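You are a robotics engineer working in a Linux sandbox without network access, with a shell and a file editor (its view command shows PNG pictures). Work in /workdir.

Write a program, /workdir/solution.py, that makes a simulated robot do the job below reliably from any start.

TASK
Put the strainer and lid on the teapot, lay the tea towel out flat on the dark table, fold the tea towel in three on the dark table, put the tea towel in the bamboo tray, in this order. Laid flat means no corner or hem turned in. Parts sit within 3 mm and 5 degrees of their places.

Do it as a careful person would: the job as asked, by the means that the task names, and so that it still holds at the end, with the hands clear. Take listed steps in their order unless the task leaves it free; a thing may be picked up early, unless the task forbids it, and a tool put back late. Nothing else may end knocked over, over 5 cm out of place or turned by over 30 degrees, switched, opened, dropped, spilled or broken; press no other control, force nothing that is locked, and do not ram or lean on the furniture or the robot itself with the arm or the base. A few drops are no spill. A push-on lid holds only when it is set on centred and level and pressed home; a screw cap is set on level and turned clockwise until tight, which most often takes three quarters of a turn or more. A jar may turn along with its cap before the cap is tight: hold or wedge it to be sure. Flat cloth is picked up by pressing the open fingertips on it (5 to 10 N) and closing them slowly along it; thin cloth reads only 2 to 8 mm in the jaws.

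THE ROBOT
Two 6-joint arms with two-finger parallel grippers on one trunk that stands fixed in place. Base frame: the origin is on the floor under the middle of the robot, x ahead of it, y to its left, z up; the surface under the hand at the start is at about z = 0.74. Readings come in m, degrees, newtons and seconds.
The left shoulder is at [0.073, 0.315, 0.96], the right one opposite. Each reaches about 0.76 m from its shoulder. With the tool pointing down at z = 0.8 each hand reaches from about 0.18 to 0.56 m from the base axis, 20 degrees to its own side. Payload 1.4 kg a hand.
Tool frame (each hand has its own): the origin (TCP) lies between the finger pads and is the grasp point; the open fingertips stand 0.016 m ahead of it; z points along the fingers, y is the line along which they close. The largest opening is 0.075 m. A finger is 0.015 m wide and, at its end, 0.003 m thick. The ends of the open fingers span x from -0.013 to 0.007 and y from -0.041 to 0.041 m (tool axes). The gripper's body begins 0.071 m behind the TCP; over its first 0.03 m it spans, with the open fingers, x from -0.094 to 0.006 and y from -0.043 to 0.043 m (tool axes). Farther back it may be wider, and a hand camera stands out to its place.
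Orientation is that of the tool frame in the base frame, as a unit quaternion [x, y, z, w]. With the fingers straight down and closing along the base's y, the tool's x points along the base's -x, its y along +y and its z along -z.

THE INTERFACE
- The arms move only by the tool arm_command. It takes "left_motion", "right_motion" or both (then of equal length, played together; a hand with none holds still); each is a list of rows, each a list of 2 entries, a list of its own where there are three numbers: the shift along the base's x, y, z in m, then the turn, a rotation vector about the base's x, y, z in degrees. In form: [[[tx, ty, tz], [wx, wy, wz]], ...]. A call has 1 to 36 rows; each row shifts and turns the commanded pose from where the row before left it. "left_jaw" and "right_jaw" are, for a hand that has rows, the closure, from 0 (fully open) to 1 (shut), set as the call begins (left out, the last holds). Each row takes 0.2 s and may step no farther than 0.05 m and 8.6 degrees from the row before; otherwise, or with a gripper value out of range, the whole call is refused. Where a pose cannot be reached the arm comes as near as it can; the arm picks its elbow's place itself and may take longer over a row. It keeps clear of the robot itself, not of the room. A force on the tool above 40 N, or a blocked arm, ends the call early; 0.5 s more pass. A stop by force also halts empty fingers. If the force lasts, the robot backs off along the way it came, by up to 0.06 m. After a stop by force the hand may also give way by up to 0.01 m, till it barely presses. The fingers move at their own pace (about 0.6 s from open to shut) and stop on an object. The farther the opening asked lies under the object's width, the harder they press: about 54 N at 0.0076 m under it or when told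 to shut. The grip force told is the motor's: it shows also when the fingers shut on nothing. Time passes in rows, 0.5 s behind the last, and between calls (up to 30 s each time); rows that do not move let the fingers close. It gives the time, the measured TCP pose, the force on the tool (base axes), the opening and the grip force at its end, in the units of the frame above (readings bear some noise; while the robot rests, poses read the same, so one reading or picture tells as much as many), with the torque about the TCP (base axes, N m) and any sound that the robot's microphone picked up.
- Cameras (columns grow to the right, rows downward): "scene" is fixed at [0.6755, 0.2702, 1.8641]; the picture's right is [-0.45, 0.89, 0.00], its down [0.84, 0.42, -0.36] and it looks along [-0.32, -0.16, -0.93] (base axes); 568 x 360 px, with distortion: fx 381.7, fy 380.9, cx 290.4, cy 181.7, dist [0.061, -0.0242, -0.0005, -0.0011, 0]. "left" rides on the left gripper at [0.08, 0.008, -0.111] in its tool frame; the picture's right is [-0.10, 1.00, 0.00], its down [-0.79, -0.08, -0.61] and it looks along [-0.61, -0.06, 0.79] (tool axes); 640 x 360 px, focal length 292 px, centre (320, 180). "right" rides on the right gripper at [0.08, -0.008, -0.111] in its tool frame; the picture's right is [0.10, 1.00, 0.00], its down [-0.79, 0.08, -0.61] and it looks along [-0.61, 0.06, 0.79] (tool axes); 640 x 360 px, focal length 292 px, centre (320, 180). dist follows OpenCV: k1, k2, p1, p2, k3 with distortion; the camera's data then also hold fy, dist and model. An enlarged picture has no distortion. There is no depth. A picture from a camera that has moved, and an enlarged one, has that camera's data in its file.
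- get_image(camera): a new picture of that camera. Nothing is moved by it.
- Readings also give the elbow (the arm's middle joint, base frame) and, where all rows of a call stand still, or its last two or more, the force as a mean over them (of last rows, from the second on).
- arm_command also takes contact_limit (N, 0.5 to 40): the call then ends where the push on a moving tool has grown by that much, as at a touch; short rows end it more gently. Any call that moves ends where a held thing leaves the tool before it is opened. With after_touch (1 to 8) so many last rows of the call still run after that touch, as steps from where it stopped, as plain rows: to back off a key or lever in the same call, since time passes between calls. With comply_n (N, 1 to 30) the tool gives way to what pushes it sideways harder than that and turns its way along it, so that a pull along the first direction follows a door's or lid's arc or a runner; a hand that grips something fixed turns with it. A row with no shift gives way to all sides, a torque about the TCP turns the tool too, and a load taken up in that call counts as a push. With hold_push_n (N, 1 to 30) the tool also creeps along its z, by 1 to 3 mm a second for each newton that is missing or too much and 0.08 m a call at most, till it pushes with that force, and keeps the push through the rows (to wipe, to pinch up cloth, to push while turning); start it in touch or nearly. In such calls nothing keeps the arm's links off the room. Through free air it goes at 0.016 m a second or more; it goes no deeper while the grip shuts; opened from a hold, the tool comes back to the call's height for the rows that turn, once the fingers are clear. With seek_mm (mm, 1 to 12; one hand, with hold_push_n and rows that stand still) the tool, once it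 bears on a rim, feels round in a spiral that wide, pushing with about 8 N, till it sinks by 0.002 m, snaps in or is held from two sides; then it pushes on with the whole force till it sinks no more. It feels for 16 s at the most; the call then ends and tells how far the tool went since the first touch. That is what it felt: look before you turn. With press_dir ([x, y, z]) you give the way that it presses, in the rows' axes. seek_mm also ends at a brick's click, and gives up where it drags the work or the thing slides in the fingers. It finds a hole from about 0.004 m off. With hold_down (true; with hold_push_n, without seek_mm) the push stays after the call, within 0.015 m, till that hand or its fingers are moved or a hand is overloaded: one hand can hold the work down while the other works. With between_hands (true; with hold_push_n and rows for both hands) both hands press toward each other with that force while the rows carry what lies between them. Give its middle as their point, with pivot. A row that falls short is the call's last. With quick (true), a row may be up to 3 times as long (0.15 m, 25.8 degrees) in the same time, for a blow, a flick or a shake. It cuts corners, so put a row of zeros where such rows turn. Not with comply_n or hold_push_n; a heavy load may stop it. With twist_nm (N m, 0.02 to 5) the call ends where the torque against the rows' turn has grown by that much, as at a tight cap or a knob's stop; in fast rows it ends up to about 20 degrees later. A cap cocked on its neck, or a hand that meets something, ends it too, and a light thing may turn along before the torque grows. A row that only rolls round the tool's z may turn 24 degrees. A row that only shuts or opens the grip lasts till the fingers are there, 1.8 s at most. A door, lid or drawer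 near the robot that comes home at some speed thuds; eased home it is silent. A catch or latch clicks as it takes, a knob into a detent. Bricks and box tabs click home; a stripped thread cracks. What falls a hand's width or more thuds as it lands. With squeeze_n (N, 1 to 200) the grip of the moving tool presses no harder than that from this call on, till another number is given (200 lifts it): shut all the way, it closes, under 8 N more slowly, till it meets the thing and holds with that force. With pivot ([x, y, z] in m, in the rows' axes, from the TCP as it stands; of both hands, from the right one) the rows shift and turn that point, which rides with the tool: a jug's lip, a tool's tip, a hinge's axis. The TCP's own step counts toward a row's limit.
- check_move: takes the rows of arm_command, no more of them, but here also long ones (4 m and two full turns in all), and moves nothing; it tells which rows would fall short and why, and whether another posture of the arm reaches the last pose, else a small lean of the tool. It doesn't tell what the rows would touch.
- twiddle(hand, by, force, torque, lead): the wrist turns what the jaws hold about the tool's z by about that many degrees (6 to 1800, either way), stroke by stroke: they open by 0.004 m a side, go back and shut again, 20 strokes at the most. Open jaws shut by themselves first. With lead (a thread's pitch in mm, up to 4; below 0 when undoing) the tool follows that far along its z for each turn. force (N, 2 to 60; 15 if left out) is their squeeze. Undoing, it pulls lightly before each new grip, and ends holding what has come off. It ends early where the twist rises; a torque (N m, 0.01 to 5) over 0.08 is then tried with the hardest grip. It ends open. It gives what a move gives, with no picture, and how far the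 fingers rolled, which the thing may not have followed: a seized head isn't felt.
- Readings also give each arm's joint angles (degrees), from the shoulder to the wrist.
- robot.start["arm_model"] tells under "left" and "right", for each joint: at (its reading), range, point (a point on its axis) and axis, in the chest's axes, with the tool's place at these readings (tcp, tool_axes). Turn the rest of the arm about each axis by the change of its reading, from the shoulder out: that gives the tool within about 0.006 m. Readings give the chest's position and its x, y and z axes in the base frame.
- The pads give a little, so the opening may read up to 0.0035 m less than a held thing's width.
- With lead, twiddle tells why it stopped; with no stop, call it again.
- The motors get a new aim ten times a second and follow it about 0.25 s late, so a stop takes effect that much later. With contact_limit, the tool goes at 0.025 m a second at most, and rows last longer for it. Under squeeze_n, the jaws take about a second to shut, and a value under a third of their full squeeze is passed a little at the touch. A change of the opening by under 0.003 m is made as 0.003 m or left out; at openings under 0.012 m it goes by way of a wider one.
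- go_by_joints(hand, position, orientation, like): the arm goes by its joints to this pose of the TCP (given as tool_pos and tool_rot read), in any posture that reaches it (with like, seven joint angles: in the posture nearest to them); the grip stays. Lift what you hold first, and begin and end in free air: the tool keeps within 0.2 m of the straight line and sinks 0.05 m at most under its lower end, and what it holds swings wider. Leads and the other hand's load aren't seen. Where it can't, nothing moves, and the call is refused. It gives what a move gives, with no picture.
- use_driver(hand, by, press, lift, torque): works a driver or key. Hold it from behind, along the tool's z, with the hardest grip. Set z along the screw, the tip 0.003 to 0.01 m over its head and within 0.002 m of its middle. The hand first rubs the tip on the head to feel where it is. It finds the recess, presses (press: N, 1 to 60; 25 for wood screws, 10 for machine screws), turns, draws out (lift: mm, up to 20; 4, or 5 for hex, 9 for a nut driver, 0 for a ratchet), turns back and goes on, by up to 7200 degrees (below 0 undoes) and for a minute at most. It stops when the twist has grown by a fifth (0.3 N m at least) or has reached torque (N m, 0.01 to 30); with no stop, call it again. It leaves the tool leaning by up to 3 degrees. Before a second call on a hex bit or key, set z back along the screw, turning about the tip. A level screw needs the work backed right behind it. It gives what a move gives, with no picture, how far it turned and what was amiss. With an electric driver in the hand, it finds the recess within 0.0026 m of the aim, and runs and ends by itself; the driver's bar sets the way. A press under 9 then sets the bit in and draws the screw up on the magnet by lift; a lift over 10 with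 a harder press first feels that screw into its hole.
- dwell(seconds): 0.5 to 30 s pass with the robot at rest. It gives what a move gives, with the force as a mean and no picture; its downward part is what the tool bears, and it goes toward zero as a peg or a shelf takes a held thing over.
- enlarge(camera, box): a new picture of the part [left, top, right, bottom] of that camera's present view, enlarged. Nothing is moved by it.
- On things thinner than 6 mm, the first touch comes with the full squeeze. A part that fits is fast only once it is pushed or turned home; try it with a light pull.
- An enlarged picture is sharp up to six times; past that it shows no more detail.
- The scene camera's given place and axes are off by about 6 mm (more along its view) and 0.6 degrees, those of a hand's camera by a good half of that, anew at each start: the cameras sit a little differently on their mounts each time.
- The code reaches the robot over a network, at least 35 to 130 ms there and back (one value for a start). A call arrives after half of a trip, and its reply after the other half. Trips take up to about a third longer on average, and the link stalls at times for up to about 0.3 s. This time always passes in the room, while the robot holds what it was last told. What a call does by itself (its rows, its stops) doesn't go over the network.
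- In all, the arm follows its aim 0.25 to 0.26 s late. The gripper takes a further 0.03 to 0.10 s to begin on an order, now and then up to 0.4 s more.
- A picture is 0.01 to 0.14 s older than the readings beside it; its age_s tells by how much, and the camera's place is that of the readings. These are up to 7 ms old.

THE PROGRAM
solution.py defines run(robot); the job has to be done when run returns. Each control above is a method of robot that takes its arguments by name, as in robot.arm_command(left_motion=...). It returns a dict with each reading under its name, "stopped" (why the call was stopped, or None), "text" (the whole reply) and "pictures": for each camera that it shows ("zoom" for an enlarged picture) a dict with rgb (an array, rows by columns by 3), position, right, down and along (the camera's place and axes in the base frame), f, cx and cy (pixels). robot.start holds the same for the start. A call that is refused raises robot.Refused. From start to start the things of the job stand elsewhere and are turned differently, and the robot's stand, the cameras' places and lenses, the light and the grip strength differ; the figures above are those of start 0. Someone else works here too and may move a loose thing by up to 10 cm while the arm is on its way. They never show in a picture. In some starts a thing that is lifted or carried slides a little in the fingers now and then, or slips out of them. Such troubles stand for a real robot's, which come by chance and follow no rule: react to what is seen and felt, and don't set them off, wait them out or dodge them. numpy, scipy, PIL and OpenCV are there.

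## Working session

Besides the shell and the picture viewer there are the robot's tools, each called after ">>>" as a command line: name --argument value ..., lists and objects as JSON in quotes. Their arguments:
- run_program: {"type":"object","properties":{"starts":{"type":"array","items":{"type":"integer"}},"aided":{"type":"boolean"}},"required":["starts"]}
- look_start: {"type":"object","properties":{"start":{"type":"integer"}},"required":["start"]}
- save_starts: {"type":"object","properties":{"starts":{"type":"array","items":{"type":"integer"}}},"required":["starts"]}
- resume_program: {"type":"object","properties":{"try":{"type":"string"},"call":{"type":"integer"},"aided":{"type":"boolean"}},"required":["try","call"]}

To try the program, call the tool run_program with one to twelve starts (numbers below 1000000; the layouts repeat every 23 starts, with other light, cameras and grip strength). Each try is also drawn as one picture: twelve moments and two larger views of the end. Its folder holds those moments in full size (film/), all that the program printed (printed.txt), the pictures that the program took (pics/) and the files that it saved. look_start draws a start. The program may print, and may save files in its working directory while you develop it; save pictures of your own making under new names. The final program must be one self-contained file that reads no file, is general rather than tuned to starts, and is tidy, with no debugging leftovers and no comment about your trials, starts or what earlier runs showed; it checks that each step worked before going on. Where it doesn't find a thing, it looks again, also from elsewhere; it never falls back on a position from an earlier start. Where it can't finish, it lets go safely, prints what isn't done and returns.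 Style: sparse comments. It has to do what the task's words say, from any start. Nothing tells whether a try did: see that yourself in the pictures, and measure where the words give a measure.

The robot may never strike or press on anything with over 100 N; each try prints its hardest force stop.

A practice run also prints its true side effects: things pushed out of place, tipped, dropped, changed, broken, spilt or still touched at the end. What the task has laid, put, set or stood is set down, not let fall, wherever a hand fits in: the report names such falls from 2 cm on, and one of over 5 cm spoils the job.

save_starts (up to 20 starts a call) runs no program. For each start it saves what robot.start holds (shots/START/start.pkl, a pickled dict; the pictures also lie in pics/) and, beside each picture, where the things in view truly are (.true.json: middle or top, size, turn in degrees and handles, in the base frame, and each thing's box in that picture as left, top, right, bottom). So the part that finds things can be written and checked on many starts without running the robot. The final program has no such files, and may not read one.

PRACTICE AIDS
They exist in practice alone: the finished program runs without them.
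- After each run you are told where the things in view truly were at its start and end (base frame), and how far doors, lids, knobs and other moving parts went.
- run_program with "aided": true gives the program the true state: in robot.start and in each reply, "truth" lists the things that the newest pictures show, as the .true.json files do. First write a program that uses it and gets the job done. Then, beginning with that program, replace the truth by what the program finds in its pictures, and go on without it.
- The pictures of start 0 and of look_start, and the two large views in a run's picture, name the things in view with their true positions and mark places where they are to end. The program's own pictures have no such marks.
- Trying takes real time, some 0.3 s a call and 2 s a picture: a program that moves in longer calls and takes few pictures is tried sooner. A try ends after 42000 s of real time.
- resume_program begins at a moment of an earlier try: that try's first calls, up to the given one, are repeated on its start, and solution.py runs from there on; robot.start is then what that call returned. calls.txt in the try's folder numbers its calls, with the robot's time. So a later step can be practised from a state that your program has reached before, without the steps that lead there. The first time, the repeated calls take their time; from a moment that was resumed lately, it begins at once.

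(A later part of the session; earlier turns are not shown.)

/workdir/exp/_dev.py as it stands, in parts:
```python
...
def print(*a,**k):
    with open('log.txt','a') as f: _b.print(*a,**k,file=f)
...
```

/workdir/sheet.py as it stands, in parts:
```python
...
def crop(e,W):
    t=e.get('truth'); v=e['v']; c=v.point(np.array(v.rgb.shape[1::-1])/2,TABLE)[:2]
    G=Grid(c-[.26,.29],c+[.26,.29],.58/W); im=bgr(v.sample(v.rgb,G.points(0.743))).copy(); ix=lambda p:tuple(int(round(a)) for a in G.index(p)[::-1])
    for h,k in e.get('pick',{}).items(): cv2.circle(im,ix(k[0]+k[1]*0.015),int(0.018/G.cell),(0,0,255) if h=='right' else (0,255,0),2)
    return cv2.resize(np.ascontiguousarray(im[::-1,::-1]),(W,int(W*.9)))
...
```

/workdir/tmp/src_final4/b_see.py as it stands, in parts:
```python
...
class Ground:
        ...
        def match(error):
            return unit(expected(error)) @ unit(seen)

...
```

>>> run_program --starts '[473,474,475,476,477,478,479,480,481,482,483]'

```text
start 473: the program ran to its end; ended at 2879 s after 1474 calls; force stops 0; side effects: none; picture: runs/101_start473/film.png
truly, at the start (base frame, m): teapot middle [0.596, 0.303, 0.778], turned 60.0 degrees; tea strainer middle [0.336, 0.488, 0.77], turned -88.0 degrees; teapot lid middle [0.402, 0.309, 0.757], turned -52.0 degrees; tea towel middle [0.55, -0.004, 0.762], its own corners [[0.488, 0.102, 0.741], [0.487, 0.009, 0.741], [0.645, -0.101, 0.741], [0.515, -0.05, 0.754]], 19% lying open; dark table top [0.535, 0.05, 0.74], turned -90.0 degrees; towel tray top [0.46, -0.31, 0.746], turned -90.0 degrees; bamboo tray middle [0.46, -0.31, 0.751], turned -90.0 degrees
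truly, at the end (base frame, m): teapot middle [0.594, 0.301, 0.778], turned 52.0 degrees; tea strainer middle [0.595, 0.302, 0.796], turned -131.0 degrees; teapot lid middle [0.595, 0.302, 0.836], turned -60.0 degrees; tea towel middle [0.472, -0.293, 0.75], its own corners [[0.61, -0.206, 0.754], [0.323, -0.247, 0.752], [0.33, -0.356, 0.748], [0.625, -0.345, 0.747]], 34% lying open; dark table top [0.535, 0.05, 0.74], turned -90.0 degrees; towel tray top [0.466, -0.302, 0.746], turned -89.0 degrees; bamboo tray middle [0.466, -0.302, 0.751], turned -89.0 degrees
Done: the teapot is closed and the folded tea towel lies in the tray.

start 474: the program ran to its end; ended at 1331 s after 720 calls; force stops 0; side effects: none; picture: runs/101_start474/film.png
truly, at the start (base frame, m): teapot middle [0.555, 0.221, 0.778], turned -72.0 degrees; tea strainer middle [0.245, 0.259, 0.77], turned -109.0 degrees; teapot lid middle [0.337, 0.241, 0.757], turned -179.0 degrees; tea towel middle [0.46, -0.1, 0.762], its own corners [[0.409, 0.012, 0.741], [0.386, -0.07, 0.741], [0.541, -0.212, 0.741], [0.446, -0.167, 0.754]], 19% lying open; dark table top [0.535, -0.05, 0.74], turned -90.0 degrees; towel tray top [0.46, -0.41, 0.746], turned -90.0 degrees; bamboo tray middle [0.46, -0.41, 0.751], turned -90.0 degrees
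truly, at the end (base frame, m): teapot middle [0.555, 0.221, 0.778], turned -72.0 degrees; tea strainer middle [0.555, 0.22, 0.796], turned -19.0 degrees; teapot lid middle [0.556, 0.22, 0.836], turned -174.0 degrees; tea towel middle [0.479, -0.415, 0.751], its own corners [[0.341, -0.341, 0.752], [0.63, -0.362, 0.765], [0.634, -0.453, 0.756], [0.357, -0.479, 0.757]], 35% lying open; dark table top [0.535, -0.05, 0.74], turned -90.0 degrees; towel tray top [0.461, -0.41, 0.746], turned -90.0 degrees; bamboo tray middle [0.461, -0.41, 0.751], turned -90.0 degrees
Done: the teapot is closed and the folded tea towel lies in the tray.

start 475: the program ran to its end; ended at 995 s after 548 calls; force stops 0; side effects: none; picture: runs/101_start475/film.png
truly, at the start (base frame, m): teapot middle [0.602, 0.08, 0.778], turned -109.0 degrees; tea strainer middle [0.311, 0.132, 0.77], turned 75.0 degrees; teapot lid middle [0.32, 0.002, 0.757], turned -153.0 degrees; tea towel middle [0.434, -0.233, 0.76], its own corners [[0.439, -0.114, 0.741], [0.392, -0.198, 0.741], [0.461, -0.378, 0.741], [0.444, -0.258, 0.781]], 18% lying open; dark table top [0.535, -0.15, 0.74], turned -90.0 degrees; towel tray top [0.46, -0.51, 0.746], turned -90.0 degrees; bamboo tray middle [0.46, -0.51, 0.751], turned -90.0 degrees
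truly, at the end (base frame, m): teapot middle [0.602, 0.08, 0.778], turned -109.0 degrees; tea strainer middle [0.602, 0.079, 0.796], turned 95.0 degrees; teapot lid middle [0.603, 0.079, 0.836], turned -123.0 degrees; tea towel middle [0.467, -0.504, 0.751], its own corners [[0.613, -0.577, 0.754], [0.331, -0.559, 0.747], [0.334, -0.425, 0.751], [0.621, -0.482, 0.756]], 35% lying open; dark table top [0.535, -0.15, 0.74], turned -90.0 degrees; towel tray top [0.458, -0.51, 0.746], turned -90.0 degrees; bamboo tray middle [0.458, -0.51, 0.751], turned -90.0 degrees
Done: the teapot is closed and the folded tea towel lies in the tray.

start 476: the program ran to its end; ended at 316 s after 201 calls; force stops 1, the hardest at 40 N; side effects: none; picture: runs/101_start476/film.png
truly, at the start (base frame, m): teapot middle [0.521, 0.321, 0.778], turned -149.0 degrees; tea strainer middle [0.285, 0.182, 0.77], turned -2.0 degrees; teapot lid middle [0.343, 0.086, 0.757], turned -29.0 degrees; tea towel middle [0.404, -0.073, 0.762], its own corners [[0.353, 0.042, 0.741], [0.337, -0.05, 0.741], [0.463, -0.18, 0.741], [0.375, -0.102, 0.78]], 19% lying open; dark table top [0.485, -0.05, 0.74], turned -90.0 degrees; towel tray top [0.41, -0.41, 0.746], turned -90.0 degrees; bamboo tray middle [0.41, -0.41, 0.751], turned -90.0 degrees
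truly, at the end (base frame, m): teapot middle [0.521, 0.321, 0.778], turned -149.0 degrees; tea strainer middle [0.521, 0.32, 0.796], turned 18.0 degrees; teapot lid middle [0.52, 0.321, 0.836], turned 11.0 degrees; tea towel middle [0.411, -0.402, 0.75], its own corners [[0.555, -0.326, 0.755], [0.262, -0.344, 0.747], [0.29, -0.459, 0.747], [0.559, -0.466, 0.747]], 32% lying open; dark table top [0.485, -0.05, 0.74], turned -90.0 degrees; towel tray top [0.41, -0.41, 0.746], turned -90.0 degrees; bamboo tray middle [0.41, -0.41, 0.751], turned -90.0 degrees
Done: the teapot is closed and the folded tea towel lies in the tray.

start 477: the program ran to its end; ended at 4088 s after 2132 calls; force stops 0; side effects: none; picture: runs/101_start477/film.png
truly, at the start (base frame, m): teapot middle [0.545, 0.22, 0.778], turned -47.0 degrees; tea strainer middle [0.376, 0.296, 0.77], turned 120.0 degrees; teapot lid middle [0.362, 0.073, 0.757], turned -111.0 degrees; tea towel middle [0.465, -0.115, 0.76], its own corners [[0.465, -0.004, 0.741], [0.42, -0.078, 0.741], [0.516, -0.252, 0.741], [0.501, -0.137, 0.785]], 18% lying open; dark table top [0.585, -0.1, 0.74], turned -90.0 degrees; towel tray top [0.51, -0.46, 0.746], turned -90.0 degrees; bamboo tray middle [0.51, -0.46, 0.751], turned -90.0 degrees
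truly, at the end (base frame, m): teapot middle [0.545, 0.22, 0.778], turned -47.0 degrees; tea strainer middle [0.546, 0.22, 0.796], turned 110.0 degrees; teapot lid middle [0.545, 0.22, 0.836], turned -82.0 degrees; tea towel middle [0.403, -0.07, 0.745], its own corners [[0.32, -0.213, 0.745], [0.297, 0.07, 0.749], [0.535, 0.058, 0.756], [0.507, -0.18, 0.762]], 51% lying open; dark table top [0.585, -0.1, 0.74], turned -90.0 degrees; towel tray top [0.524, -0.475, 0.746], turned -86.0 degrees; bamboo tray middle [0.524, -0.475, 0.751], turned -86.0 degrees
Stopped: the tea towel has taken too long. Not done: lay the tea towel out flat; fold the tea towel in three; put the tea towel in the tray

start 478: the program ran to its end; ended at 510 s after 282 calls; force stops 0; side effects: none; picture: runs/101_start478/film.png
truly, at the start (base frame, m): teapot middle [0.59, 0.46, 0.778], turned 143.0 degrees; tea strainer middle [0.411, 0.424, 0.77], turned -8.0 degrees; teapot lid middle [0.417, 0.225, 0.757], turned 65.0 degrees; tea towel middle [0.469, -0.008, 0.762], its own corners [[0.453, 0.109, 0.741], [0.42, 0.019, 0.741], [0.521, -0.131, 0.741], [0.453, -0.066, 0.775]], 18% lying open; dark table top [0.585, 0.05, 0.74], turned -90.0 degrees; towel tray top [0.51, -0.31, 0.746], turned -90.0 degrees; bamboo tray middle [0.51, -0.31, 0.751], turned -90.0 degrees
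truly, at the end (base frame, m): teapot middle [0.59, 0.46, 0.778], turned 143.0 degrees; tea strainer middle [0.59, 0.461, 0.796], turned -12.0 degrees; teapot lid middle [0.591, 0.461, 0.836], turned 95.0 degrees; tea towel middle [0.519, -0.307, 0.751], its own corners [[0.66, -0.235, 0.762], [0.37, -0.247, 0.759], [0.385, -0.38, 0.747], [0.676, -0.346, 0.755]], 33% lying open; dark table top [0.585, 0.05, 0.74], turned -90.0 degrees; towel tray top [0.51, -0.31, 0.746], turned -90.0 degrees
Done: the teapot is closed and the folded tea towel lies in the tray.

start 479: the program ran to its end; ended at 844 s after 462 calls; force stops 0; side effects: none; picture: runs/101_start479/film.png
truly, at the start (base frame, m): teapot middle [0.418, 0.429, 0.778], turned 109.0 degrees; tea strainer middle [0.273, 0.386, 0.77], turned -90.0 degrees; teapot lid middle [0.207, 0.267, 0.757], turned -14.0 degrees; tea towel middle [0.484, 0.036, 0.76], its own corners [[0.416, 0.13, 0.741], [0.422, 0.039, 0.741], [0.595, -0.034, 0.741], [0.469, -0.028, 0.758]], 18% lying open; dark table top [0.485, 0.0, 0.74], turned -90.0 degrees; towel tray top [0.41, -0.36, 0.746], turned -90.0 degrees; bamboo tray middle [0.41, -0.36, 0.751], turned -90.0 degrees
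truly, at the end (base frame, m): teapot middle [0.418, 0.429, 0.778], turned 109.0 degrees; tea strainer middle [0.418, 0.43, 0.796], turned -90.0 degrees; teapot lid middle [0.418, 0.43, 0.836], turned 6.0 degrees; tea towel middle [0.425, -0.353, 0.751], its own corners [[0.29, -0.288, 0.763], [0.574, -0.321, 0.76], [0.574, -0.413, 0.747], [0.281, -0.414, 0.751]], 35% lying open; dark table top [0.485, 0.0, 0.74], turned -90.0 degrees; towel tray top [0.412, -0.36, 0.746], turned -90.0 degrees; bamboo tray middle [0.412, -0.36, 0.751], turned -90.0 degrees
Done: the teapot is closed and the folded tea towel lies in the tray.

start 480: the program ran to its end; ended at 4079 s after 2139 calls; force stops 0; side effects: none; picture: runs/101_start480/film.png
truly, at the start (base frame, m): teapot middle [0.388, 0.026, 0.778], turned 160.0 degrees; tea strainer middle [0.521, 0.212, 0.77], turned -148.0 degrees; teapot lid middle [0.302, 0.284, 0.757], turned -72.0 degrees; tea towel middle [0.383, -0.236, 0.763], its own corners [[0.35, -0.123, 0.741], [0.316, -0.198, 0.741], [0.47, -0.331, 0.741], [0.35, -0.278, 0.768]], 18% lying open; dark table top [0.485, -0.15, 0.74], turned -90.0 degrees; towel tray top [0.41, -0.51, 0.746], turned -90.0 degrees; bamboo tray middle [0.41, -0.51, 0.751], turned -90.0 degrees
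truly, at the end (base frame, m): teapot middle [0.388, 0.026, 0.778], turned 162.0 degrees; tea strainer middle [0.386, 0.026, 0.796], turned -174.0 degrees; teapot lid middle [0.386, 0.026, 0.836], turned -100.0 degrees; tea towel middle [0.522, -0.279, 0.751], its own corners [[0.624, -0.516, 0.748], [0.504, -0.321, 0.76], [0.532, -0.037, 0.742], [0.382, -0.234, 0.75]], 41% lying open; dark table top [0.485, -0.15, 0.74], turned -90.0 degrees; towel tray top [0.373, -0.508, 0.746], turned -85.0 degrees; bamboo tray middle [0.373, -0.508, 0.751], turned -85.0 degrees
Stopped: the tea towel has taken too long. Not done: lay the tea towel out flat; fold the tea towel in three; put the tea towel in the tray

start 481: the program ran to its end; ended at 271 s after 177 calls; force stops 0; side effects: none; picture: runs/101_start481/film.png
truly, at the start (base frame, m): teapot middle [0.468, 0.095, 0.778], turned -16.0 degrees; tea strainer middle [0.414, 0.454, 0.77], turned 95.0 degrees; teapot lid middle [0.401, 0.255, 0.757], turned 0.0 degrees; tea towel middle [0.509, -0.153, 0.761], its own corners [[0.428, -0.064, 0.741], [0.457, -0.166, 0.741], [0.625, -0.223, 0.741], [0.499, -0.21, 0.789]], 21% lying open; dark table top [0.585, -0.1, 0.74], turned -90.0 degrees; towel tray top [0.51, -0.46, 0.746], turned -90.0 degrees
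truly, at the end (base frame, m): teapot middle [0.468, 0.095, 0.778], turned -16.0 degrees; tea strainer middle [0.47, 0.094, 0.796], turned 45.0 degrees; teapot lid middle [0.469, 0.095, 0.836], turned -20.0 degrees; tea towel middle [0.515, -0.442, 0.75], its own corners [[0.667, -0.487, 0.747], [0.38, -0.518, 0.75], [0.374, -0.372, 0.755], [0.665, -0.39, 0.749]], 35% lying open; dark table top [0.585, -0.1, 0.74], turned -90.0 degrees; towel tray top [0.51, -0.46, 0.746], turned -90.0 degrees; bamboo tray middle [0.51, -0.46, 0.751], turned -90.0 degrees
Done: the teapot is closed and the folded tea towel lies in the tray.

start 482: the program ran to its end; ended at 350 s after 221 calls; force stops 0; side effects: none; picture: runs/101_start482/film.png
truly, at the start (base frame, m): teapot middle [0.569, 0.305, 0.778], turned -54.0 degrees; tea strainer middle [0.362, 0.346, 0.77], turned -140.0 degrees; teapot lid middle [0.373, 0.251, 0.757], turned -64.0 degrees; tea towel middle [0.517, -0.042, 0.76], its own corners [[0.442, 0.056, 0.741], [0.454, -0.038, 0.741], [0.624, -0.133, 0.741], [0.526, -0.094, 0.771]], 19% lying open; dark table top [0.585, -0.05, 0.74], turned -90.0 degrees; towel tray top [0.51, -0.41, 0.746], turned -90.0 degrees; bamboo tray middle [0.51, -0.41, 0.751], turned -90.0 degrees
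truly, at the end (base frame, m): teapot middle [0.569, 0.305, 0.778], turned -54.0 degrees; teapot lid middle [0.57, 0.304, 0.836], turned -54.0 degrees; tea towel middle [0.53, -0.402, 0.751], its own corners [[0.678, -0.442, 0.75], [0.387, -0.47, 0.751], [0.384, -0.341, 0.763], [0.674, -0.367, 0.757]], 33% lying open; dark table top [0.585, -0.05, 0.74], turned -90.0 degrees; towel tray top [0.51, -0.41, 0.746], turned -90.0 degrees; bamboo tray middle [0.51, -0.41, 0.751], turned -90.0 degrees
Done: the teapot is closed and the folded tea towel lies in the tray.

start 483: the program ran to its end; ended at 4137 s after 2129 calls; force stops 1, the hardest at 40 N; side effects: teapot lid broken; picture: runs/101_start483/film.png
truly, at the start (base frame, m): teapot middle [0.397, 0.52, 0.778], turned 62.0 degrees; tea strainer middle [0.283, 0.29, 0.77], turned -4.0 degrees; teapot lid middle [0.353, 0.19, 0.757], turned -62.0 degrees; tea towel middle [0.385, -0.03, 0.76], its own corners [[0.403, 0.072, 0.741], [0.347, 0.009, 0.741], [0.399, -0.177, 0.741], [0.389, -0.053, 0.796]], 18% lying open; dark table top [0.485, 0.05, 0.74], turned -90.0 degrees; towel tray top [0.41, -0.31, 0.746], turned -90.0 degrees; bamboo tray middle [0.41, -0.31, 0.751], turned -90.0 degrees
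truly, at the end (base frame, m): teapot middle [0.638, -0.034, 0.778], turned -50.0 degrees; tea strainer middle [0.638, -0.033, 0.796], turned -77.0 degrees; teapot lid middle [-0.554, -2.317, -60.002], turned -10.0 degrees; tea towel middle [0.393, -0.185, 0.752], its own corners [[0.254, -0.405, 0.751], [0.51, -0.286, 0.772], [0.373, 0.065, 0.748], [0.542, -0.146, 0.741]], 53% lying open; dark table top [0.485, 0.05, 0.74], turned -90.0 degrees; towel tray top [0.411, -0.307, 0.746], turned -90.0 degrees; bamboo tray middle [0.411, -0.307, 0.751], turned -90.0 degrees
Stopped: the tea towel has taken too long. Not done: lay the tea towel out flat; fold the tea towel in three; put the tea towel in the tray
```

```bash
cd /workdir; cmp solution.py tmp/solution_final4.py && echo final4; ls runs/101_start483 | head; ls runs/101_start483/pics | wc -l; stat -c '%y %n' runs/101_start483/*.txt runs/101_start483/film.png; grep -n -i "stop" runs/101_start483/calls.txt | head; sed -n 1,8p runs/101_start483/calls.txt | cut -c1-250
```

```text
final4
calls.txt
film
film.png
pics
printed.txt
solution.py
1014
1970-01-01 00:00:00.000000000 +0000 runs/101_start483/calls.txt
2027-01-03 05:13:38.718174359 +0000 runs/101_start483/printed.txt
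1970-01-01 00:00:00.000000000 +0000 runs/101_start483/film.png
1 2.9 s arm_command
2 3.0 s get_image
3 3.7 s enlarge
4 4.0 s enlarge
5 4.3 s enlarge
6 4.6 s enlarge
7 4.8 s enlarge
8 5.1 s enlarge
```

View /workdir/runs/101_start483/film.png

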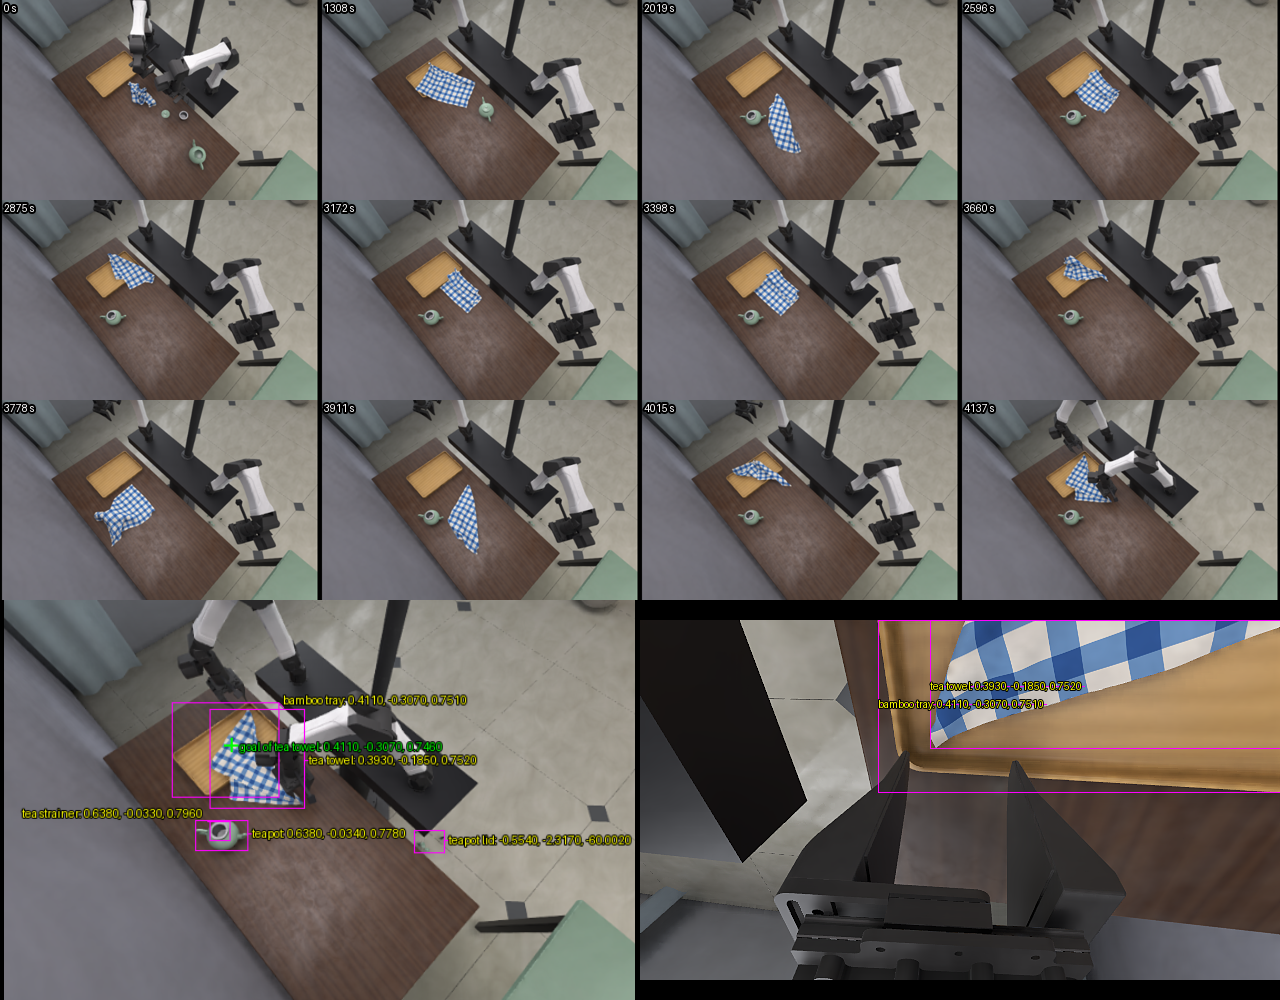

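```bash
cd /workdir && cat src/f_towel.py
```

```text
class Towel:
    """Spreads, folds and stows the towel."""

    STEPS = "lay the tea towel out flat", "fold the tea towel in three", "put the tea towel in the tray"
    HOVER = TABLE + 0.12
    RUN = 0.44
    THIRD = 0.133
    OPEN = 0.112
    # Ways to pinch: how far in, the angle between the fingers' line and the way in, and the closure to begin with.
    FLAT = (0.015, 90, 0.5), (0.017, 65, 0.5), (0.014, 45, 0.5), (0.017, 90, 0.3)
    BUNCHED = (0.015, 90, 0.5), (0.027, 90, 0.4), (0.012, 0, 0.5), (0.02, 60, 0.3)
    # The worth of a hem of cloth folded from corner to corner: by whether it is a short one, and by its layer.
    HEMS = {(True, 1): 1.6, (True, -1): 0.2, (False, 1): 0.35, (False, -1): 0.03}

    def __init__(self, rig, room, planner):
        self.rig, self.room, self.planner = rig, room, planner
        self.grips, self.corners, self.missed, self.done = {}, {}, [], []
        self.stage = self.scoops = self.flaws = self.strokes = 0
        self.hung, self.luck = np.zeros(2), np.random.default_rng(1)

    def find(self):
        """The towel as it lies, with the hands out of the way; it looks again with them elsewhere."""
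        for way in range(3):
            self.planner.park(way=way)
            if shape := self.look():
                return shape
        raise Failure("the tea towel is not to be seen")

    def look(self):
        whole = self.rig.look("scene")
        if not self.grips:
            self.room.survey(whole)
        grid = Grid([0.05, -0.9], [0.95, 0.9], 0.004)
        blue = whole.sample(Colours(whole.rgb, 0.6).blue.astype(np.float32), grid.points()) > 0.5
        parts = blobs(morph(morph(blue, cv2.MORPH_CLOSE, 5), cv2.MORPH_OPEN, 2), 200)
        if not parts:
            return None
        cells = grid.place(np.argwhere(morph(parts[0], cv2.MORPH_DILATE, 10)))
        view = self.rig.close_up("scene", on_cloth(cells))
        shape = Shape(view, Grid(cells.min(0), cells.max(0), 0.001))
        if shape.area < 0.005:
            return None
        cut = shape.outline[~view.shows(on_cloth(shape.outline), 3)]
        if len(cut) < 5 or self.grips:
            return shape
        shared = on_cloth(shape.about(cut[len(cut) // 2], 0.07)[::7])
        return Shape(widened(view, self.peek(cut), shared), Grid(cells.min(0) - 0.07, cells.max(0) + 0.07, 0.001))

    def peek(self, places):
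        """A hand's picture of what lies round places at the edge of the scene camera's view."""
        hand = min(HANDS, key=lambda h: self.reach(h, places.mean(0)))
        out = places.mean(0) - self.rig.arms[hand].base
        radius, lean = np.interp(norm(out), [0.2, 0.47, 0.7], [0.22, 0.27, 0.48]), np.interp(norm(out), [0.3, 0.47], [0, 18])
        self.planner.travel({hand: self.rig.polar(hand, SIDE[hand] * bearing(out), radius, 0.98, lean)}, jaws={hand: 0})
        self.rig.sight(hand)
        return self.rig.close_up(hand, on_cloth(np.concatenate([places + 0.1 * heading(a) for a in range(0, 360, 45)])))

    def ways(self, pick, hand):
        """Ways for a hand to pinch its corner: a place, the line along which the fingers close, and their closure."""
        c = pick[hand]
        side = np.sign(left_of(c.inward) @ (pick[OTHER[hand]].tip - c.tip)) if len(pick) == 2 else 1
        return [(c.tip + inset * c.inward, heading(bearing(c.inward) + side * angle), closure)
                for inset, angle, closure in (self.FLAT if c.flat else self.BUNCHED)]

    def press(self, spots, rots):
        """Sets open fingertips on the cloth and leans on them; returns the hands that got there."""
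        rig = self.rig

        def pose(h, z):
            floor = TABLE + 0.006 * (self.room.off_tray(spots[h][0]) < 0)
            return at(spots[h][0], floor + z) - TIP * rots[h][:, 2], rots[h]

        def pressed(h):
            pos, rot = pose(h, -0.006)
            return pos - rig.arms[h].give(pos, rot, 6 * UP), rot

        rig.move({h: [pose(h, 0.022)] for h in spots}, step=0.04, jaws={h: spot[2] for h, spot in spots.items()})
        rig.settle(spots)
        hands = [h for h in spots if norm(rig.tip(h)[:2] - spots[h][0]) < 0.015]
        if hands and rig.move({h: [pose(h, 0), pressed(h)] for h in hands}, step=0.008) and len(hands) == 2:
            for h in hands:
                rig.move({h: [pressed(h)]}, step=0.008)
        return hands

    def pinch(self, pick):
        """Pinches the cloth up at each hand's corner, trying its ways in turn; lets go if one hand has no luck."""
        rig, spots, down = self.rig, {}, False
        self.corners, rounds = pick, list(zip(*(self.ways(pick, h) for h in pick)))
        for tries in rounds:
            hands = [h for h in pick if h not in self.grips]
            spots.update({h: way for h, way in zip(pick, tries) if h in hands})
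            rots, cost = self.planner.grips(spots)
            if cost > 12:
                continue
            if down:
                rig.move({h: [(rig.pos(h) + 0.015 * UP, rig.rot(h))] for h in hands}, step=0.04)
            elif self.planner.travel({h: (at(spots[h][0], self.HOVER), rots[h]) for h in hands}, jaws={h: spots[h][2] for h in hands}):
                for h in hands:
                    rig.sight(h)
            else:
                break
            down = True
            if hands := self.press({h: spots[h] for h in hands}, rots):
                rig.jaws(dict.fromkeys(hands, 1), rows=2)
            least = 0.0008 if tries is rounds[-1] else 0.00135
            self.grips.update({h: rots[h] for h in hands if rig.width(h) >= least and rig.squeeze(h) > 4.5})
            if len(self.grips) == len(pick):
                self.missed = []
                return True
        self.missed += [c.tip for h, c in pick.items() if h not in self.grips]
        if down:
            self.grips = rots
            self.release()
        return False

    def holds(self):
        return not self.rig.slipped & set(self.grips)

    def release(self):
        hands, self.grips = list(self.grips), {}
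        self.rig.jaws(dict.fromkeys(hands, 0.3))
        self.rig.settle(hands)
        self.rig.shift({h: 0.02 * UP - 0.035 * self.rig.rot(h)[:, 2] for h in hands}, step=0.025)

    def carry(self, tips, ends, **options):
        """Takes the held cloth along a path, going on after a stop unless it has slipped."""
        for _ in range(3):
            stopped = self.planner.follow(tips, ends, **options)
            if not self.holds():
                raise Mishap
            gaps = np.max([norm(np.array(points) - self.rig.tip(h)) for h, points in tips.items()], 0)
            if not stopped or gaps[-1] < 0.02:
                return
            tips = {h: points[min(gaps.argmin() + 1, len(points) - 1):] for h, points in tips.items()}
        if gaps[-1] > 0.05:
            raise Mishap

    def put_down(self):
        """Lays down whatever is still held: where it was taken if it is hardly lifted, trailed out if it hangs from one hand."""
        rig = self.rig
        lost = [h for h in self.grips if h in rig.slipped]
        if lost:
            rig.jaws(dict.fromkeys(lost, 0.3))
        self.grips = {h: rot for h, rot in self.grips.items() if h not in lost}
        low = all(rig.tip(h)[2] < TABLE + 0.14 for h in self.grips)
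        if lost and not low:
            self.planner.park(lost)
            with contextlib.suppress(Mishap):
                self.trail_out(*self.grips)
        if self.grips and low:
            self.planner.follow({h: [at(rig.tip(h), TABLE + 0.025)] for h in self.grips}, self.grips, step=0.03)
        elif self.grips and self.holds():
            spots = self.plot(list(self.grips), 0.2 * (len(self.grips) - 1), 0.2, 0.2, 0.1, range(-90, 91, 30))[0]
            self.planner.follow({h: [at(p, max(rig.tip(h)[2], TABLE + 0.1)), at(p, TABLE + 0.02)] for h, p in spots.items()}, self.grips)
        if self.grips:
            self.release()

    def stretch(self):
        """Draws the hands apart until the cloth is taut, eases off, and returns its span."""
        rig = self.rig
        rig.settle()
        while self.holds():
            line = rig.tip("left") - rig.tip("right")
            lag = (rig.aim["left"][0] - rig.aim["right"][0] - rig.reading("left")[0] + rig.reading("right")[0]) @ unit(line)
            if lag > 0.026:
                by = unit(line) * (lag - 0.004) / 2
                rig.shift({"left": -by, "right": by})
                rig.settle()
            elif norm(line) < 0.42:
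                if not rig.shift({h: SIDE[h] * 0.018 * unit(line) for h in HANDS}):
                    continue
            else:
                rig.slipped |= {h for h in HANDS if rig.width(h) < 0.0005}
            if self.holds():
                return norm(rig.tip("left") - rig.tip("right"))
        raise Mishap

    def reach(self, hand, spot, most=0.52):
        radius = norm(spot - self.rig.arms[hand].base)
        return (over(radius, most, 0.06) + over(radius, most - 0.2, 0.5) + over(-radius, -0.25, 0.06)
                + over(-spot[..., 0], -0.275, 0.025))

    def access(self, hand, spot, most=0.52):
        """The cost of pinching or letting go at a place; far out the hand leans, and needs room behind it."""
        room, out = self.room, spot - self.rig.arms[hand].base
        behind = spot - unit(out) * np.interp(norm(out), [0.42, 0.56], [0, 0.12])[..., None]
        crowding = over(-room.off_things(spot), -0.07, 0.04) + np.minimum(over(-room.off_things(behind), -0.05, 0.022), 1.5)
        return (self.reach(hand, spot, most) + crowding
                + over(-abs(room.off_tray(spot)), -0.03, 0.025) + over(-room.on_table(spot), -0.02, 0.012))

    def strain(self, pick):
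        """The cost of the hands' turns for a pick, in the easier of two ways."""
        return min(self.planner.grips({h: self.ways(pick, h)[k] for h in pick})[1] + k for k in (0, 2))

    def plot(self, hands, span, run, width, border, angles, extra=None, judge=None, taper=0.0, most=0.52):
        """The best place to lay hanging cloth: the hands' last places, and the way in which it trails."""
        room = self.room
        x, y, angle = np.meshgrid(room.near + np.arange(0.025, 0.56, 0.015), np.arange(-0.6, 0.61, 0.015), list(angles))
        middle, trail = np.c_[x.ravel(), y.ravel()], heading(angle.ravel())
        across = left_of(trail) * np.sign(trail[:, :1])
        spots = {h: middle + SIDE[h] * span / 2 * across for h in hands}
        cost = sum(self.access(h, p, most) + self.reach(h, p + trail * run, 0.7) for h, p in spots.items())
        for spot, radius, _ in room.solids():
            a, b = dot(spot - middle, trail), dot(spot - middle, across)
            gap = np.hypot(np.maximum(abs(a - run / 2) - run / 2, 0), np.maximum(abs(b) - width / 2, 0)) - radius
            cost = cost + over(-gap, -0.04, 0.025)
        keep = np.argsort(cost)[:8000]
        spots, trail = {h: p[keep] for h, p in spots.items()}, trail[keep]
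        cover = [(a * run, b * (width - 2 * a * taper)) for a in np.linspace(0, 1, 9) for b in np.linspace(-0.5, 0.5, 5)]
        cloth = middle[keep, None] + np.array(cover) @ np.stack([trail, across[keep]], 1)
        cost = cost[keep] + over(-room.on_table(cloth).min(1), -border, 0.015) + (extra(spots, trail, room.off_tray(cloth)) if extra else 0)
        least = np.inf
        for k in np.argsort(cost)[np.arange(24) ** 2 // 2]:
            place = {h: p[k] for h, p in spots.items()}, trail[k]
            if cost[k] < least and (total := cost[k] + (judge(*place) if judge else 0)) < least:
                least, best = total, place
        return best

    def flat_plot(self, span):
        """The place for laying the towel flat, away from the robot, by a short hem."""
        def extra(spots, trail, tray):
            wall = over(spots["left"][:, 0], self.room.far - 0.065, 0.02) + over(spots["right"][:, 0], self.room.far - 0.05, 0.012)
            return ((1 + trail[:, 0]) / 0.04 + over(-tray.min(1), -0.035, 0.02) + wall
                    + sum(self.reach(h, p + self.RUN * trail) + 0.5 * self.access(h, p + 0.39 * trail) for h, p in spots.items()))

        def judge(spots, trail):
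            return self.headroom(spots, trail)[0] + self.fit(spots, trail, self.RUN, 0.425)

        return self.plot(HANDS, span, 0.4, 0.3, 0.025, range(156, 205, 4), extra, judge, most=0.7)

    def fit(self, spots, trail, along, height):
        """The cost of holding a short hem at a point over the trail."""
        tips = {h: at(p + along * trail, TABLE + height) for h, p in spots.items()}
        return sum(self.planner.choices(h, tips[h], tool(bearing(-trail) + SIDE[h] * 45, 20), tips[OTHER[h]])[2].min() for h in HANDS)

    def headroom(self, spots, trail):
        """The cost of letting go of a short hem at the far places, and the lowest height at which the hands fit in."""
        return min((self.fit(spots, trail, 0, z) + 70 * (z - 0.04), z) for z in (0.04, 0.055, 0.07))

    def interim_plot(self, span, run, start, border, angles, hems, taper=0.0):
        """A place where short hems, given by their ends along and to the left of the trail, are easy to take next."""
        def picks(spots, trail, hem):
            middle = (spots["left"] + spots["right"]) / 2
            a, b = (middle + p * trail + q * left_of(trail) for p, q in hem)
            along = unit(b - a)
            square = left_of(along) * np.sign(dot(left_of(along), middle + trail * run / 2 - a))[..., None]
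            return [{h: Corner(a, unit(square + along), 1, True), OTHER[h]: Corner(b, unit(square - along), 1, True)} for h in HANDS]

        def burden(pick):
            return sum(self.access(h, c.tip) + over(-self.planner.off_arm(h, c.tip, pick[OTHER[h]].tip), -0.23, 0.03)
                       for h, c in pick.items())

        def extra(spots, trail, tray):
            costs = [np.min([burden(pick) for pick in picks(spots, trail, hem)], 0) for hem in hems]
            far = sum(over(norm(p + start * trail - self.rig.arms[h].base), 0.72, 0.02) for h, p in spots.items())
            return np.min(costs, 0) + 0.5 * np.minimum(np.max(costs, 0), 6) + (tray < 0).mean(1) + far

        def judge(spots, trail):
            return self.strain(min((pick for hem in hems for pick in picks(spots, trail, hem)), key=burden))

        return self.plot(HANDS, span, run, span + 0.03, border, angles, extra, judge, taper)

    def turned(self, inward):
        """The hands' turns that keep each pinch as it was made when the way into the cloth changes."""
        return {h: turn([0, 0, bearing(inward[h]) - bearing(self.corners[h].inward)]) @ rot for h, rot in self.grips.items()}

    def pitched(self, way, lean):
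        """The same for cloth that leads one way from all hands, with the fingers leaning that way."""
        return {h: turn(at(-lean * left_of(way), 0)) @ rot for h, rot in self.turned(dict.fromkeys(self.grips, way)).items()}

    def sweep(self, spots, trail, way, ends, **options):
        """Carries the cloth through points given by distance along the trail and height."""
< truncated lines 275-333 >
...DE[h] * left_of(trail) for h in HANDS})
        ends = {h: turn(at(40 * behind * left_of(trail), 0)) @ rot for h, rot in ends.items()}
        along = self.RUN if behind and all(c.flat for c in self.corners.values()) else 0.33
        span = self.hang((spots["left"] + spots["right"]) / 2 + along * trail, trail, apart, ends)
        if span < 0.33 and behind:
            self.lay_flat(span, ends)
        elif span < 0.33:
            self.lay_end(span)
        elif span < 0.415:
            hems = [((0, s * span / 2), (0.27, s * span / 2)) for s in (1, -1)]
            spots, trail = self.interim_plot(span, 0.37, 0.37, 0.06, range(-50, 51, 10), hems)
            self.lay(spots, trail, 0.29, 0.08, self.turned({h: trail - SIDE[h] * left_of(trail) for h in HANDS}), 0.025)
        else:
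            self.lay_peaks(span, top)

    def worth(self, shape, a, b):
        """How much hanging the towel between a left and a right corner should open it."""
        apart, trust = norm(a.tip - b.tip), a.trust * b.trust
        if a.layer or b.layer:
            return 0 if a.layer and b.layer else trust * self.HEMS[apart < 0.33, a.layer + b.layer]
        behind = shape.behind(a, b)
        astride = np.interp(min((behind > 0.02).sum(), (behind < -0.02).sum()) * shape.grid.cell ** 2, [0.0003, 0.0015], [0, 1])
        crumpled = np.interp(shape.area, [0.048, 0.058], [1, 0])
        if apart > 0.44 or any(c.layer for c in shape.corners):
            return trust * (0.3 + 0.4 * max(crumpled, astride * (shape.area < 0.09))) * (1, 1.7, 1.3)[shape.top_side(a, b)]
        if apart > 0.33:
            _, _, length, width = shape.box()
            twisted = astride * (shape.area < min(0.064, 0.8 * length * width))
            return max(trust, 0.35 * crumpled * (apart > 0.93 * length)) * (0.1 + 0.65 * max(crumpled, twisted))
        if not (0.245 < apart < 0.32 and (shape.area > 0.108 or shape.hemmed(a, b))):
            short = np.interp(apart, [0.19, 0.245, 0.25], [0.4 * crumpled, crumpled, 1])
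            return 0.8 * trust * short * (1 - 0.7 * astride * (1 - crumpled)) * (0.5 if shape.area > 0.095 else 1)
        if a.flat and b.flat:
            return 3.0 if behind.mean() > 0 else 1.6
        return 0.5 if shape.area > 0.095 else 1.5 * min(trust / 0.7, 1) * (1 if shape.twist(*((b, a) if a.flat else (a, b))) < 42 else 0.2)

    def options(self, shape):
        """Corners for one hand or for both, with their worth; a flaw that outlasts a second lay calls for a fresh start."""
        afresh = shape.area > self.OPEN and self.flaws % 2
        corners = [c for c in shape.corners if c.trust > 0.6 or shape.area < 0.085]
        if shape.area > 0.07 and not any(c.layer for c in corners):
            corners += [c for c in shape.box_corners() if all(norm(c.tip - d.tip) > 0.03 for d in corners)]
        extent = norm(shape.hull - shape.middle).max()
        for h in HANDS:
            edge = shape.outline[self.access(h, shape.outline).argmin()]
            for c in corners + [Corner(edge, unit(shape.about(edge, 0.04).mean(0) - edge), 0, False)]:
                worth = (0.14 + 0.2 * abs(c.layer)) * c.trust + 0.18 * (norm(c.tip - shape.middle) / extent) ** 2
                yield worth * np.interp(shape.area, [0.035, 0.06], [1, 0.2]) * (0.4 if norm(c.tip - self.hung) < 0.06 else 1), {h: c}
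        for a, b in itertools.permutations(corners, 2):
            if shape.area > 0.027 and norm(a.tip - b.tip) > 0.18 and a.tip[1] > b.tip[1] - 0.08 and not afresh:
                yield self.worth(shape, a, b), {"left": a, "right": b}

    @staticmethod
    def kind(shape, pick):
        """One corner, or two that span a short hem (taken from before or behind), a long hem or a diagonal."""
        size = int(np.digitize(norm(np.ptp([c.tip for c in pick.values()], axis=0)), [0.1, 0.33, 0.44]))
        return size, size == 1 and bool(shape.behind(*pick.values()).mean() > 0)

    def choose(self, shape):
        """The most promising corners; a kind of step that was just repeated counts for less."""
        def merit(worth, pick):
            repeats = len(list(itertools.takewhile(self.kind(shape, pick).__eq__, self.done[::-1])))
            burden = sum(0.2 * self.access(h, c.tip + 0.015 * c.inward) + 0.7 * sum(norm(c.tip - p) < 0.04 for p in self.missed)
                         for h, c in pick.items())
            return np.log(worth + 1e-4) - 0.5 * repeats - burden + self.luck.normal(0, 0.07)

        most, best = -np.inf, None
        for value, pick in sorted(((merit(*option), option[1]) for option in self.options(shape)), key=lambda o: -o[0]):
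            if value > most and (value := value - (self.strain(pick) / 8) ** 2) > most:
                most, best = value, pick
        return best

    def open_up(self, shape):
        pick = self.choose(shape)
        if not self.pinch(pick):
            return
        self.done.append(self.kind(shape, pick))
        self.flaws, self.strokes = self.flaws + (shape.area > self.OPEN), 0
        if len(pick) == 1:
            self.trail_out(*pick)
        else:
            self.spread(self.done[-1][1], shape.top_side(*pick.values()))

    def stroke(self, square, inward):
        """Wipes a curled-up corner outward with shut fingers just clear of the cloth, and presses its tip down."""
        rig, room = self.rig, self.room
        line = square - np.linspace(-0.012, 0.023, 6)[:, None] * inward
        line = line[np.min([room.on_table(line), room.off_tray(line), room.off_things(line)], 0) > 0.014]
        if len(line) < 4:
            return False
        hand = min(HANDS, key=lambda h: self.reach(h, square))
        rot, cost = self.planner.blade(hand, line, inward)
        edge = rot @ [-0.002, 0, TIP] - (0.008 * abs(rot[2, 0]) + 0.004 * abs(rot[2, 1])) * UP

        def pose(spot, z, force=0):
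            pos = at(spot, TABLE + z) - edge
            return pos - rig.arms[hand].give(pos, rot, force * UP), rot

        def glide(spot, z, step):
            stopped = rig.move({hand: [pose(spot, z)]}, step=step)
            rig.settle([hand])
            return stopped

        if cost > 12 or not self.planner.travel({hand: (at(line[0], self.HOVER), rot)}, jaws={hand: 0.95}):
            return False
        rig.sight(hand)
        glide(line[0], 0.03, 0.04)
        if not any(glide(spot, z, 0.007) for spot, z in zip(line, (0.011, 0.009, 0.008, 0.007, 0.007, 0.007))):
            rig.move({hand: [pose(line[-1], -0.004, 4)]}, step=0.005)
            rig.settle([hand])
        rig.shift({hand: 0.05 * UP})
        return True

    def smooth(self, shape):
        """Strokes the curled tips of cloth that is otherwise flat, twice at most; whether it did any."""
        self.strokes += 1
        return self.strokes <= 2 and sum(self.stroke(*curl) for curl in shape.curls()) > 0

    def fold(self, shape):
        """Lifts the near hem and lays the towel back and forth in three layers, a finger's room from the tray."""
        room, axis, corners = self.room, shape.box()[1], shape.near_corners()
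        if not self.pinch(corners):
            return False
        half = norm(corners["left"].tip - corners["right"].tip) / 2 - 0.014
        middle = (corners["left"].tip + corners["right"].tip) / 2 + 0.011 * axis
        middle = middle + axis * (max(room.near, 0.25) + 0.02 - middle[0])
        spare = room.off_things(middle + 0.146 * left_of(axis) + np.linspace(0, 0.2, 9)[:, None] * axis).min() - 0.03
        middle = middle + left_of(axis) * np.clip(min((0.045 - room.off_tray(shape.outline).min()) / 0.6, spare), 0, 0.05)
        self.sweep({h: middle + SIDE[h] * half * left_of(axis) for h in HANDS}, axis, [(0.01, 0.06), (0, 0.245)], self.grips, step=0.035)
        shape = self.look()
        if shape is None:
            raise Mishap
        far, across = shape.far_hem(axis)
        if abs(across @ axis) > 0.3 or norm(far - middle - 0.235 * axis) > 0.09:
            raise Mishap
        hem = {h: far + SIDE[h] * half * across for h in HANDS}
        way = [(self.THIRD - 0.01, 0.255), (-0.02, 0.115), (0.02, 0.1), (self.THIRD - 0.04, 0.045), (self.THIRD - 0.011, 0.018)]
        self.sweep(hem, left_of(across), way, self.grips, step=0.03)
        self.release()
        return True

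    def lies_ready(self, shape):
        """Whether flat cloth lies free on the table, with its near hem within reach of both hands."""
        room = self.room
        free = min(room.on_table(shape.hull).min() + 0.008, room.off_tray(shape.outline).min(), room.off_things(shape.outline).min())
        return free > 0 and shape.box()[1][0] > 0.9 and len(self.missed) < 3 and self.strain(shape.near_corners()) < 8

    @staticmethod
    def folded(shape, fill, order=0.27):
        """Whether the cloth fills a rectangle of a third of its size, with the weave on top in order."""
        _, axis, length, width = shape.box()
        square = shape.area > fill * length * width
        return 0.265 < length < 0.325 and 0.122 < width < 0.168 and square and shape.threads(axis).real > order

    def stowed(self, shape, fussy):
        """Whether the folded towel lies inside the tray; a lower layer that has slid out spoils its outline."""
        return self.folded(shape, 0.888 if fussy else 0.86, 0.33) and self.room.off_tray(shape.hull).max() < -0.004

    def nudge(self, spot, way, distance):
        """Presses on the folded towel and slides it along."""
        spots = {"right": (spot, left_of(way), 0.3)}
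        rots = self.planner.grips(spots)[0]
        if self.planner.travel({"right": (at(spot, self.HOVER), rots["right"])}, jaws={"right": 0.3}):
            self.grips = rots
            if self.press(spots, rots):
                self.rig.shift({"right": at((distance + 0.006) * way, 0)}, step=0.008)
            self.release()

    def scoop(self, end, axis, gap):
        """Slides a finger of the right hand under an end of the folded towel, and pinches; whether it holds all layers."""
        rig, hand = self.rig, "right"
        level, end = tool(bearing(axis) - 90), end + left_of(axis) * (0.005, 0, -0.01)[self.scoops % 3]
        back, tilt = np.interp(gap, [0.015, 0.03], [0.007, 0.014]), np.interp(gap, [0.02, 0.052], [20, 45])
        depth = 0.022

        def pose(along, z, tilt, force=0):
            rot = turn(at(-tilt * left_of(axis), 0)) @ level
            pos = at(end + along * axis, TABLE + z) + rot @ [0, 0.0255 * np.sign(rot[2, 1]), -TIP]
            return pos - rig.arms[hand].give(pos, rot, force * UP), rot

        pos, rot = pose(-back, 0.09, tilt)
        self.planner.travel({hand: (pos + TIP * rot[:, 2], rot)}, jaws={hand: 0.4})
        if norm((rig.pos(hand) - pos)[:2]) > 0.03:
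            return False
        rig.sight(hand)
        rig.move({hand: [pose(-back, 0.026, tilt)]}, step=0.04)
        rig.settle([hand])
        rig.move({hand: [pose(-back, 0, tilt), pose(-back, -0.006, tilt, 1)]}, step=0.008)
        held_back = rig.reading(hand)[0][2] - rig.aim[hand][0][2]
        low = -0.006 - np.clip(0.007 - held_back, 0, 0.006)
        under = [pose(-back, low, tilt, 1), pose(0, low, max(tilt, 35), 1), pose(depth, low, 45, 1)]
        rig.move({hand: under}, step=0.005, swing=4, hold_push_n=1, press_dir=[0, 0, -1])
        # Nearly upright, the finger stays on the table as the jaws shut, so the lowest layer can't get away.
        rig.move({hand: [pose(depth, low, 9, 3)]}, step=0.008, swing=5)
        depth += np.clip((pose(depth, low, 9)[0] - rig.pos(hand))[:2] @ axis + 0.002, 0, 0.01)
        rig.move({hand: [pose(depth, low, 9, 3), pose(depth, low, 9, 6)]}, step=0.006)
        rig.jaws({hand: 1}, rows=2)
        self.grips, self.corners = {hand: level}, {hand: Corner(end, axis, 1, False)}
        if 3.8 - 0.15 * self.scoops < 1000 * rig.width(hand) < 8 + 0.5 * self.scoops:
            return True
        rig.move({hand: [pose(depth, 0.002, 9)]})
        self.slide_out(axis, depth, 0.6)
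        return False

    def slide_out(self, axis, distance, closure):
        """Opens the right hand and draws its finger out from under the cloth."""
        self.grips = {}
        self.rig.jaws({"right": closure})
        self.rig.settle(["right"])
        self.rig.shift({"right": at(-distance * axis, 0.004)}, step=0.01)
        self.rig.shift({"right": 0.05 * UP})

    def stow(self, shape):
        """Hangs the folded towel by one end and lays it along the tray."""
        room, (middle, axis, length, _) = self.room, shape.box()
        axis, self.scoops = axis * np.sign(axis[1]), self.scoops + 1
        end = middle - axis * length / 2
        gap = min(room.off_tray(end), room.off_things(end) - 0.07)
        spare = [d for d in np.arange(0.01, 0.055 - gap, 0.005) if room.off_things(shape.outline + d * axis).min() > 0.008]
        if gap < 0.025 and spare:
            return self.nudge(middle + 0.06 * axis, axis, spare[-1])
        if gap < 0.014 or not self.scoop(end, axis, gap):
            return
        centre, trail, _ = room.tray
        top, spots = end + 0.09 * axis + [0.03, 0], {"right": centre - 0.105 * trail - 0.007 * left_of(trail)}
        # Near full stretch the hand turns outward, and the free end hangs off to that side.
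        trail = heading(bearing(trail) + np.interp(centre[0], [0.45, 0.52], [1, 5]))
        self.sweep({"right": end}, axis, [(0.03, 0.08), (0.07, 0.2)], self.pitched(axis, 15), step=0.035)
        self.rig.settle(["right"])
        self.carry({"right": [at(top, TABLE + 0.33)]}, self.pitched(unit(top - self.rig.arms["right"].base), 45), step=0.035)
        self.sweep(spots, trail, [(0.32, 0.305)], self.pitched(trail, 45))
        self.rig.call("dwell", seconds=0.8)
        way = [(0.32, 0.26), (0.24, 0.205), (0.12, 0.11), (0.04, 0.035), (0, 0.008)]
        self.sweep(spots, trail, way, self.pitched(trail, 0), step=0.03)
        self.slide_out(trail, 0.02, 0.7)

    def finish(self, seconds):
        """Does whichever step the towel's state calls for, until it lies folded in the tray."""
        end = self.rig.state["t"] + seconds
        while self.rig.state["t"] < end:
            shape = self.find()
            try:
                if self.stage == 2 and self.stowed(shape, self.rig.state["t"] < end - seconds / 2):
                    self.stage = 3
                    return
                beside_tray = self.room.off_tray(shape.middle) > 0
                if self.stage == 2 and beside_tray and self.scoops < 8 and self.folded(shape, 0.82 if self.scoops else 0.87):
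                    self.stow(shape)
                elif shape.flat() and self.lies_ready(shape):
                    if self.smooth(shape):
                        continue
                    self.stage, self.scoops, self.flaws = 1, 0, 0
                    self.stage += self.fold(shape)
                else:
                    self.stage = 0
                    self.open_up(shape)
            except Mishap:
                self.put_down()
        raise Failure("the tea towel has taken too long")
```

```bash
cd /workdir && cat > t143.py <<'EOF'
import glob,re,sys
from PIL import Image,ImageDraw
d='runs/101_start483'
fs=sorted(glob.glob(d+'/pics/*scene*.png'),key=lambda f:int(re.match(r'\d+',f.split('/')[-1]).group()))
print(len(fs),[f.split('/')[-1] for f in fs[:70]])
sel=fs[2:66]
W,H=200,160
m=Image.new('RGB',(W*8,H*8))
for i,f in enumerate(sel):
    im=Image.open(f).convert('RGB').crop((80,50,460,354)).resize((W,H))
    ImageDraw.Draw(im).text((2,2),f.split('/')[-1][:-4],fill='yellow')
    m.paste(im,(i%8*W,i//8*H))
m.save('tmp/m483.png')
EOF
timeout 60 python3 t143.py
```

```text
114 ['000_scene.png', '002_scene.png', '128_scene.png', '145_scene.png', '165_scene.png', '191_scene.png', '210_scene.png', '229_scene.png', '244_scene.png', '262_scene.png', '281_scene.png', '299_scene.png', '321_scene.png', '336_scene.png', '358_scene.png', '376_scene.png', '400_scene.png', '422_scene.png', '447_scene.png', '469_scene.png', '490_scene.png', '507_scene.png', '522_scene.png', '541_scene.png', '558_scene.png', '573_scene.png', '587_scene.png', '604_scene.png', '621_scene.png', '635_scene.png', '652_scene.png', '669_scene.png', '686_scene.png', '703_scene.png', '720_scene.png', '739_scene.png', '759_scene.png', '780_scene.png', '794_scene.png', '809_scene.png', '831_scene.png',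 '860_scene.png', '877_scene.png', '903_scene.png', '917_scene.png', '934_scene.png', '951_scene.png', '968_scene.png', '982_scene.png', '1001_scene.png', '1018_scene.png', '1035_scene.png', '1049_scene.png', '1066_scene.png', '1083_scene.png', '1097_scene.png', '1114_scene.png', '1134_scene.png', '1151_scene.png', '1173_scene.png', '1194_scene.png', '1214_scene.png', '1236_scene.png', '1257_scene.png', '1274_scene.png', '1284_scene.png', '1301_scene.png', '1318_scene.png', '1332_scene.png', '1349_scene.png']
```

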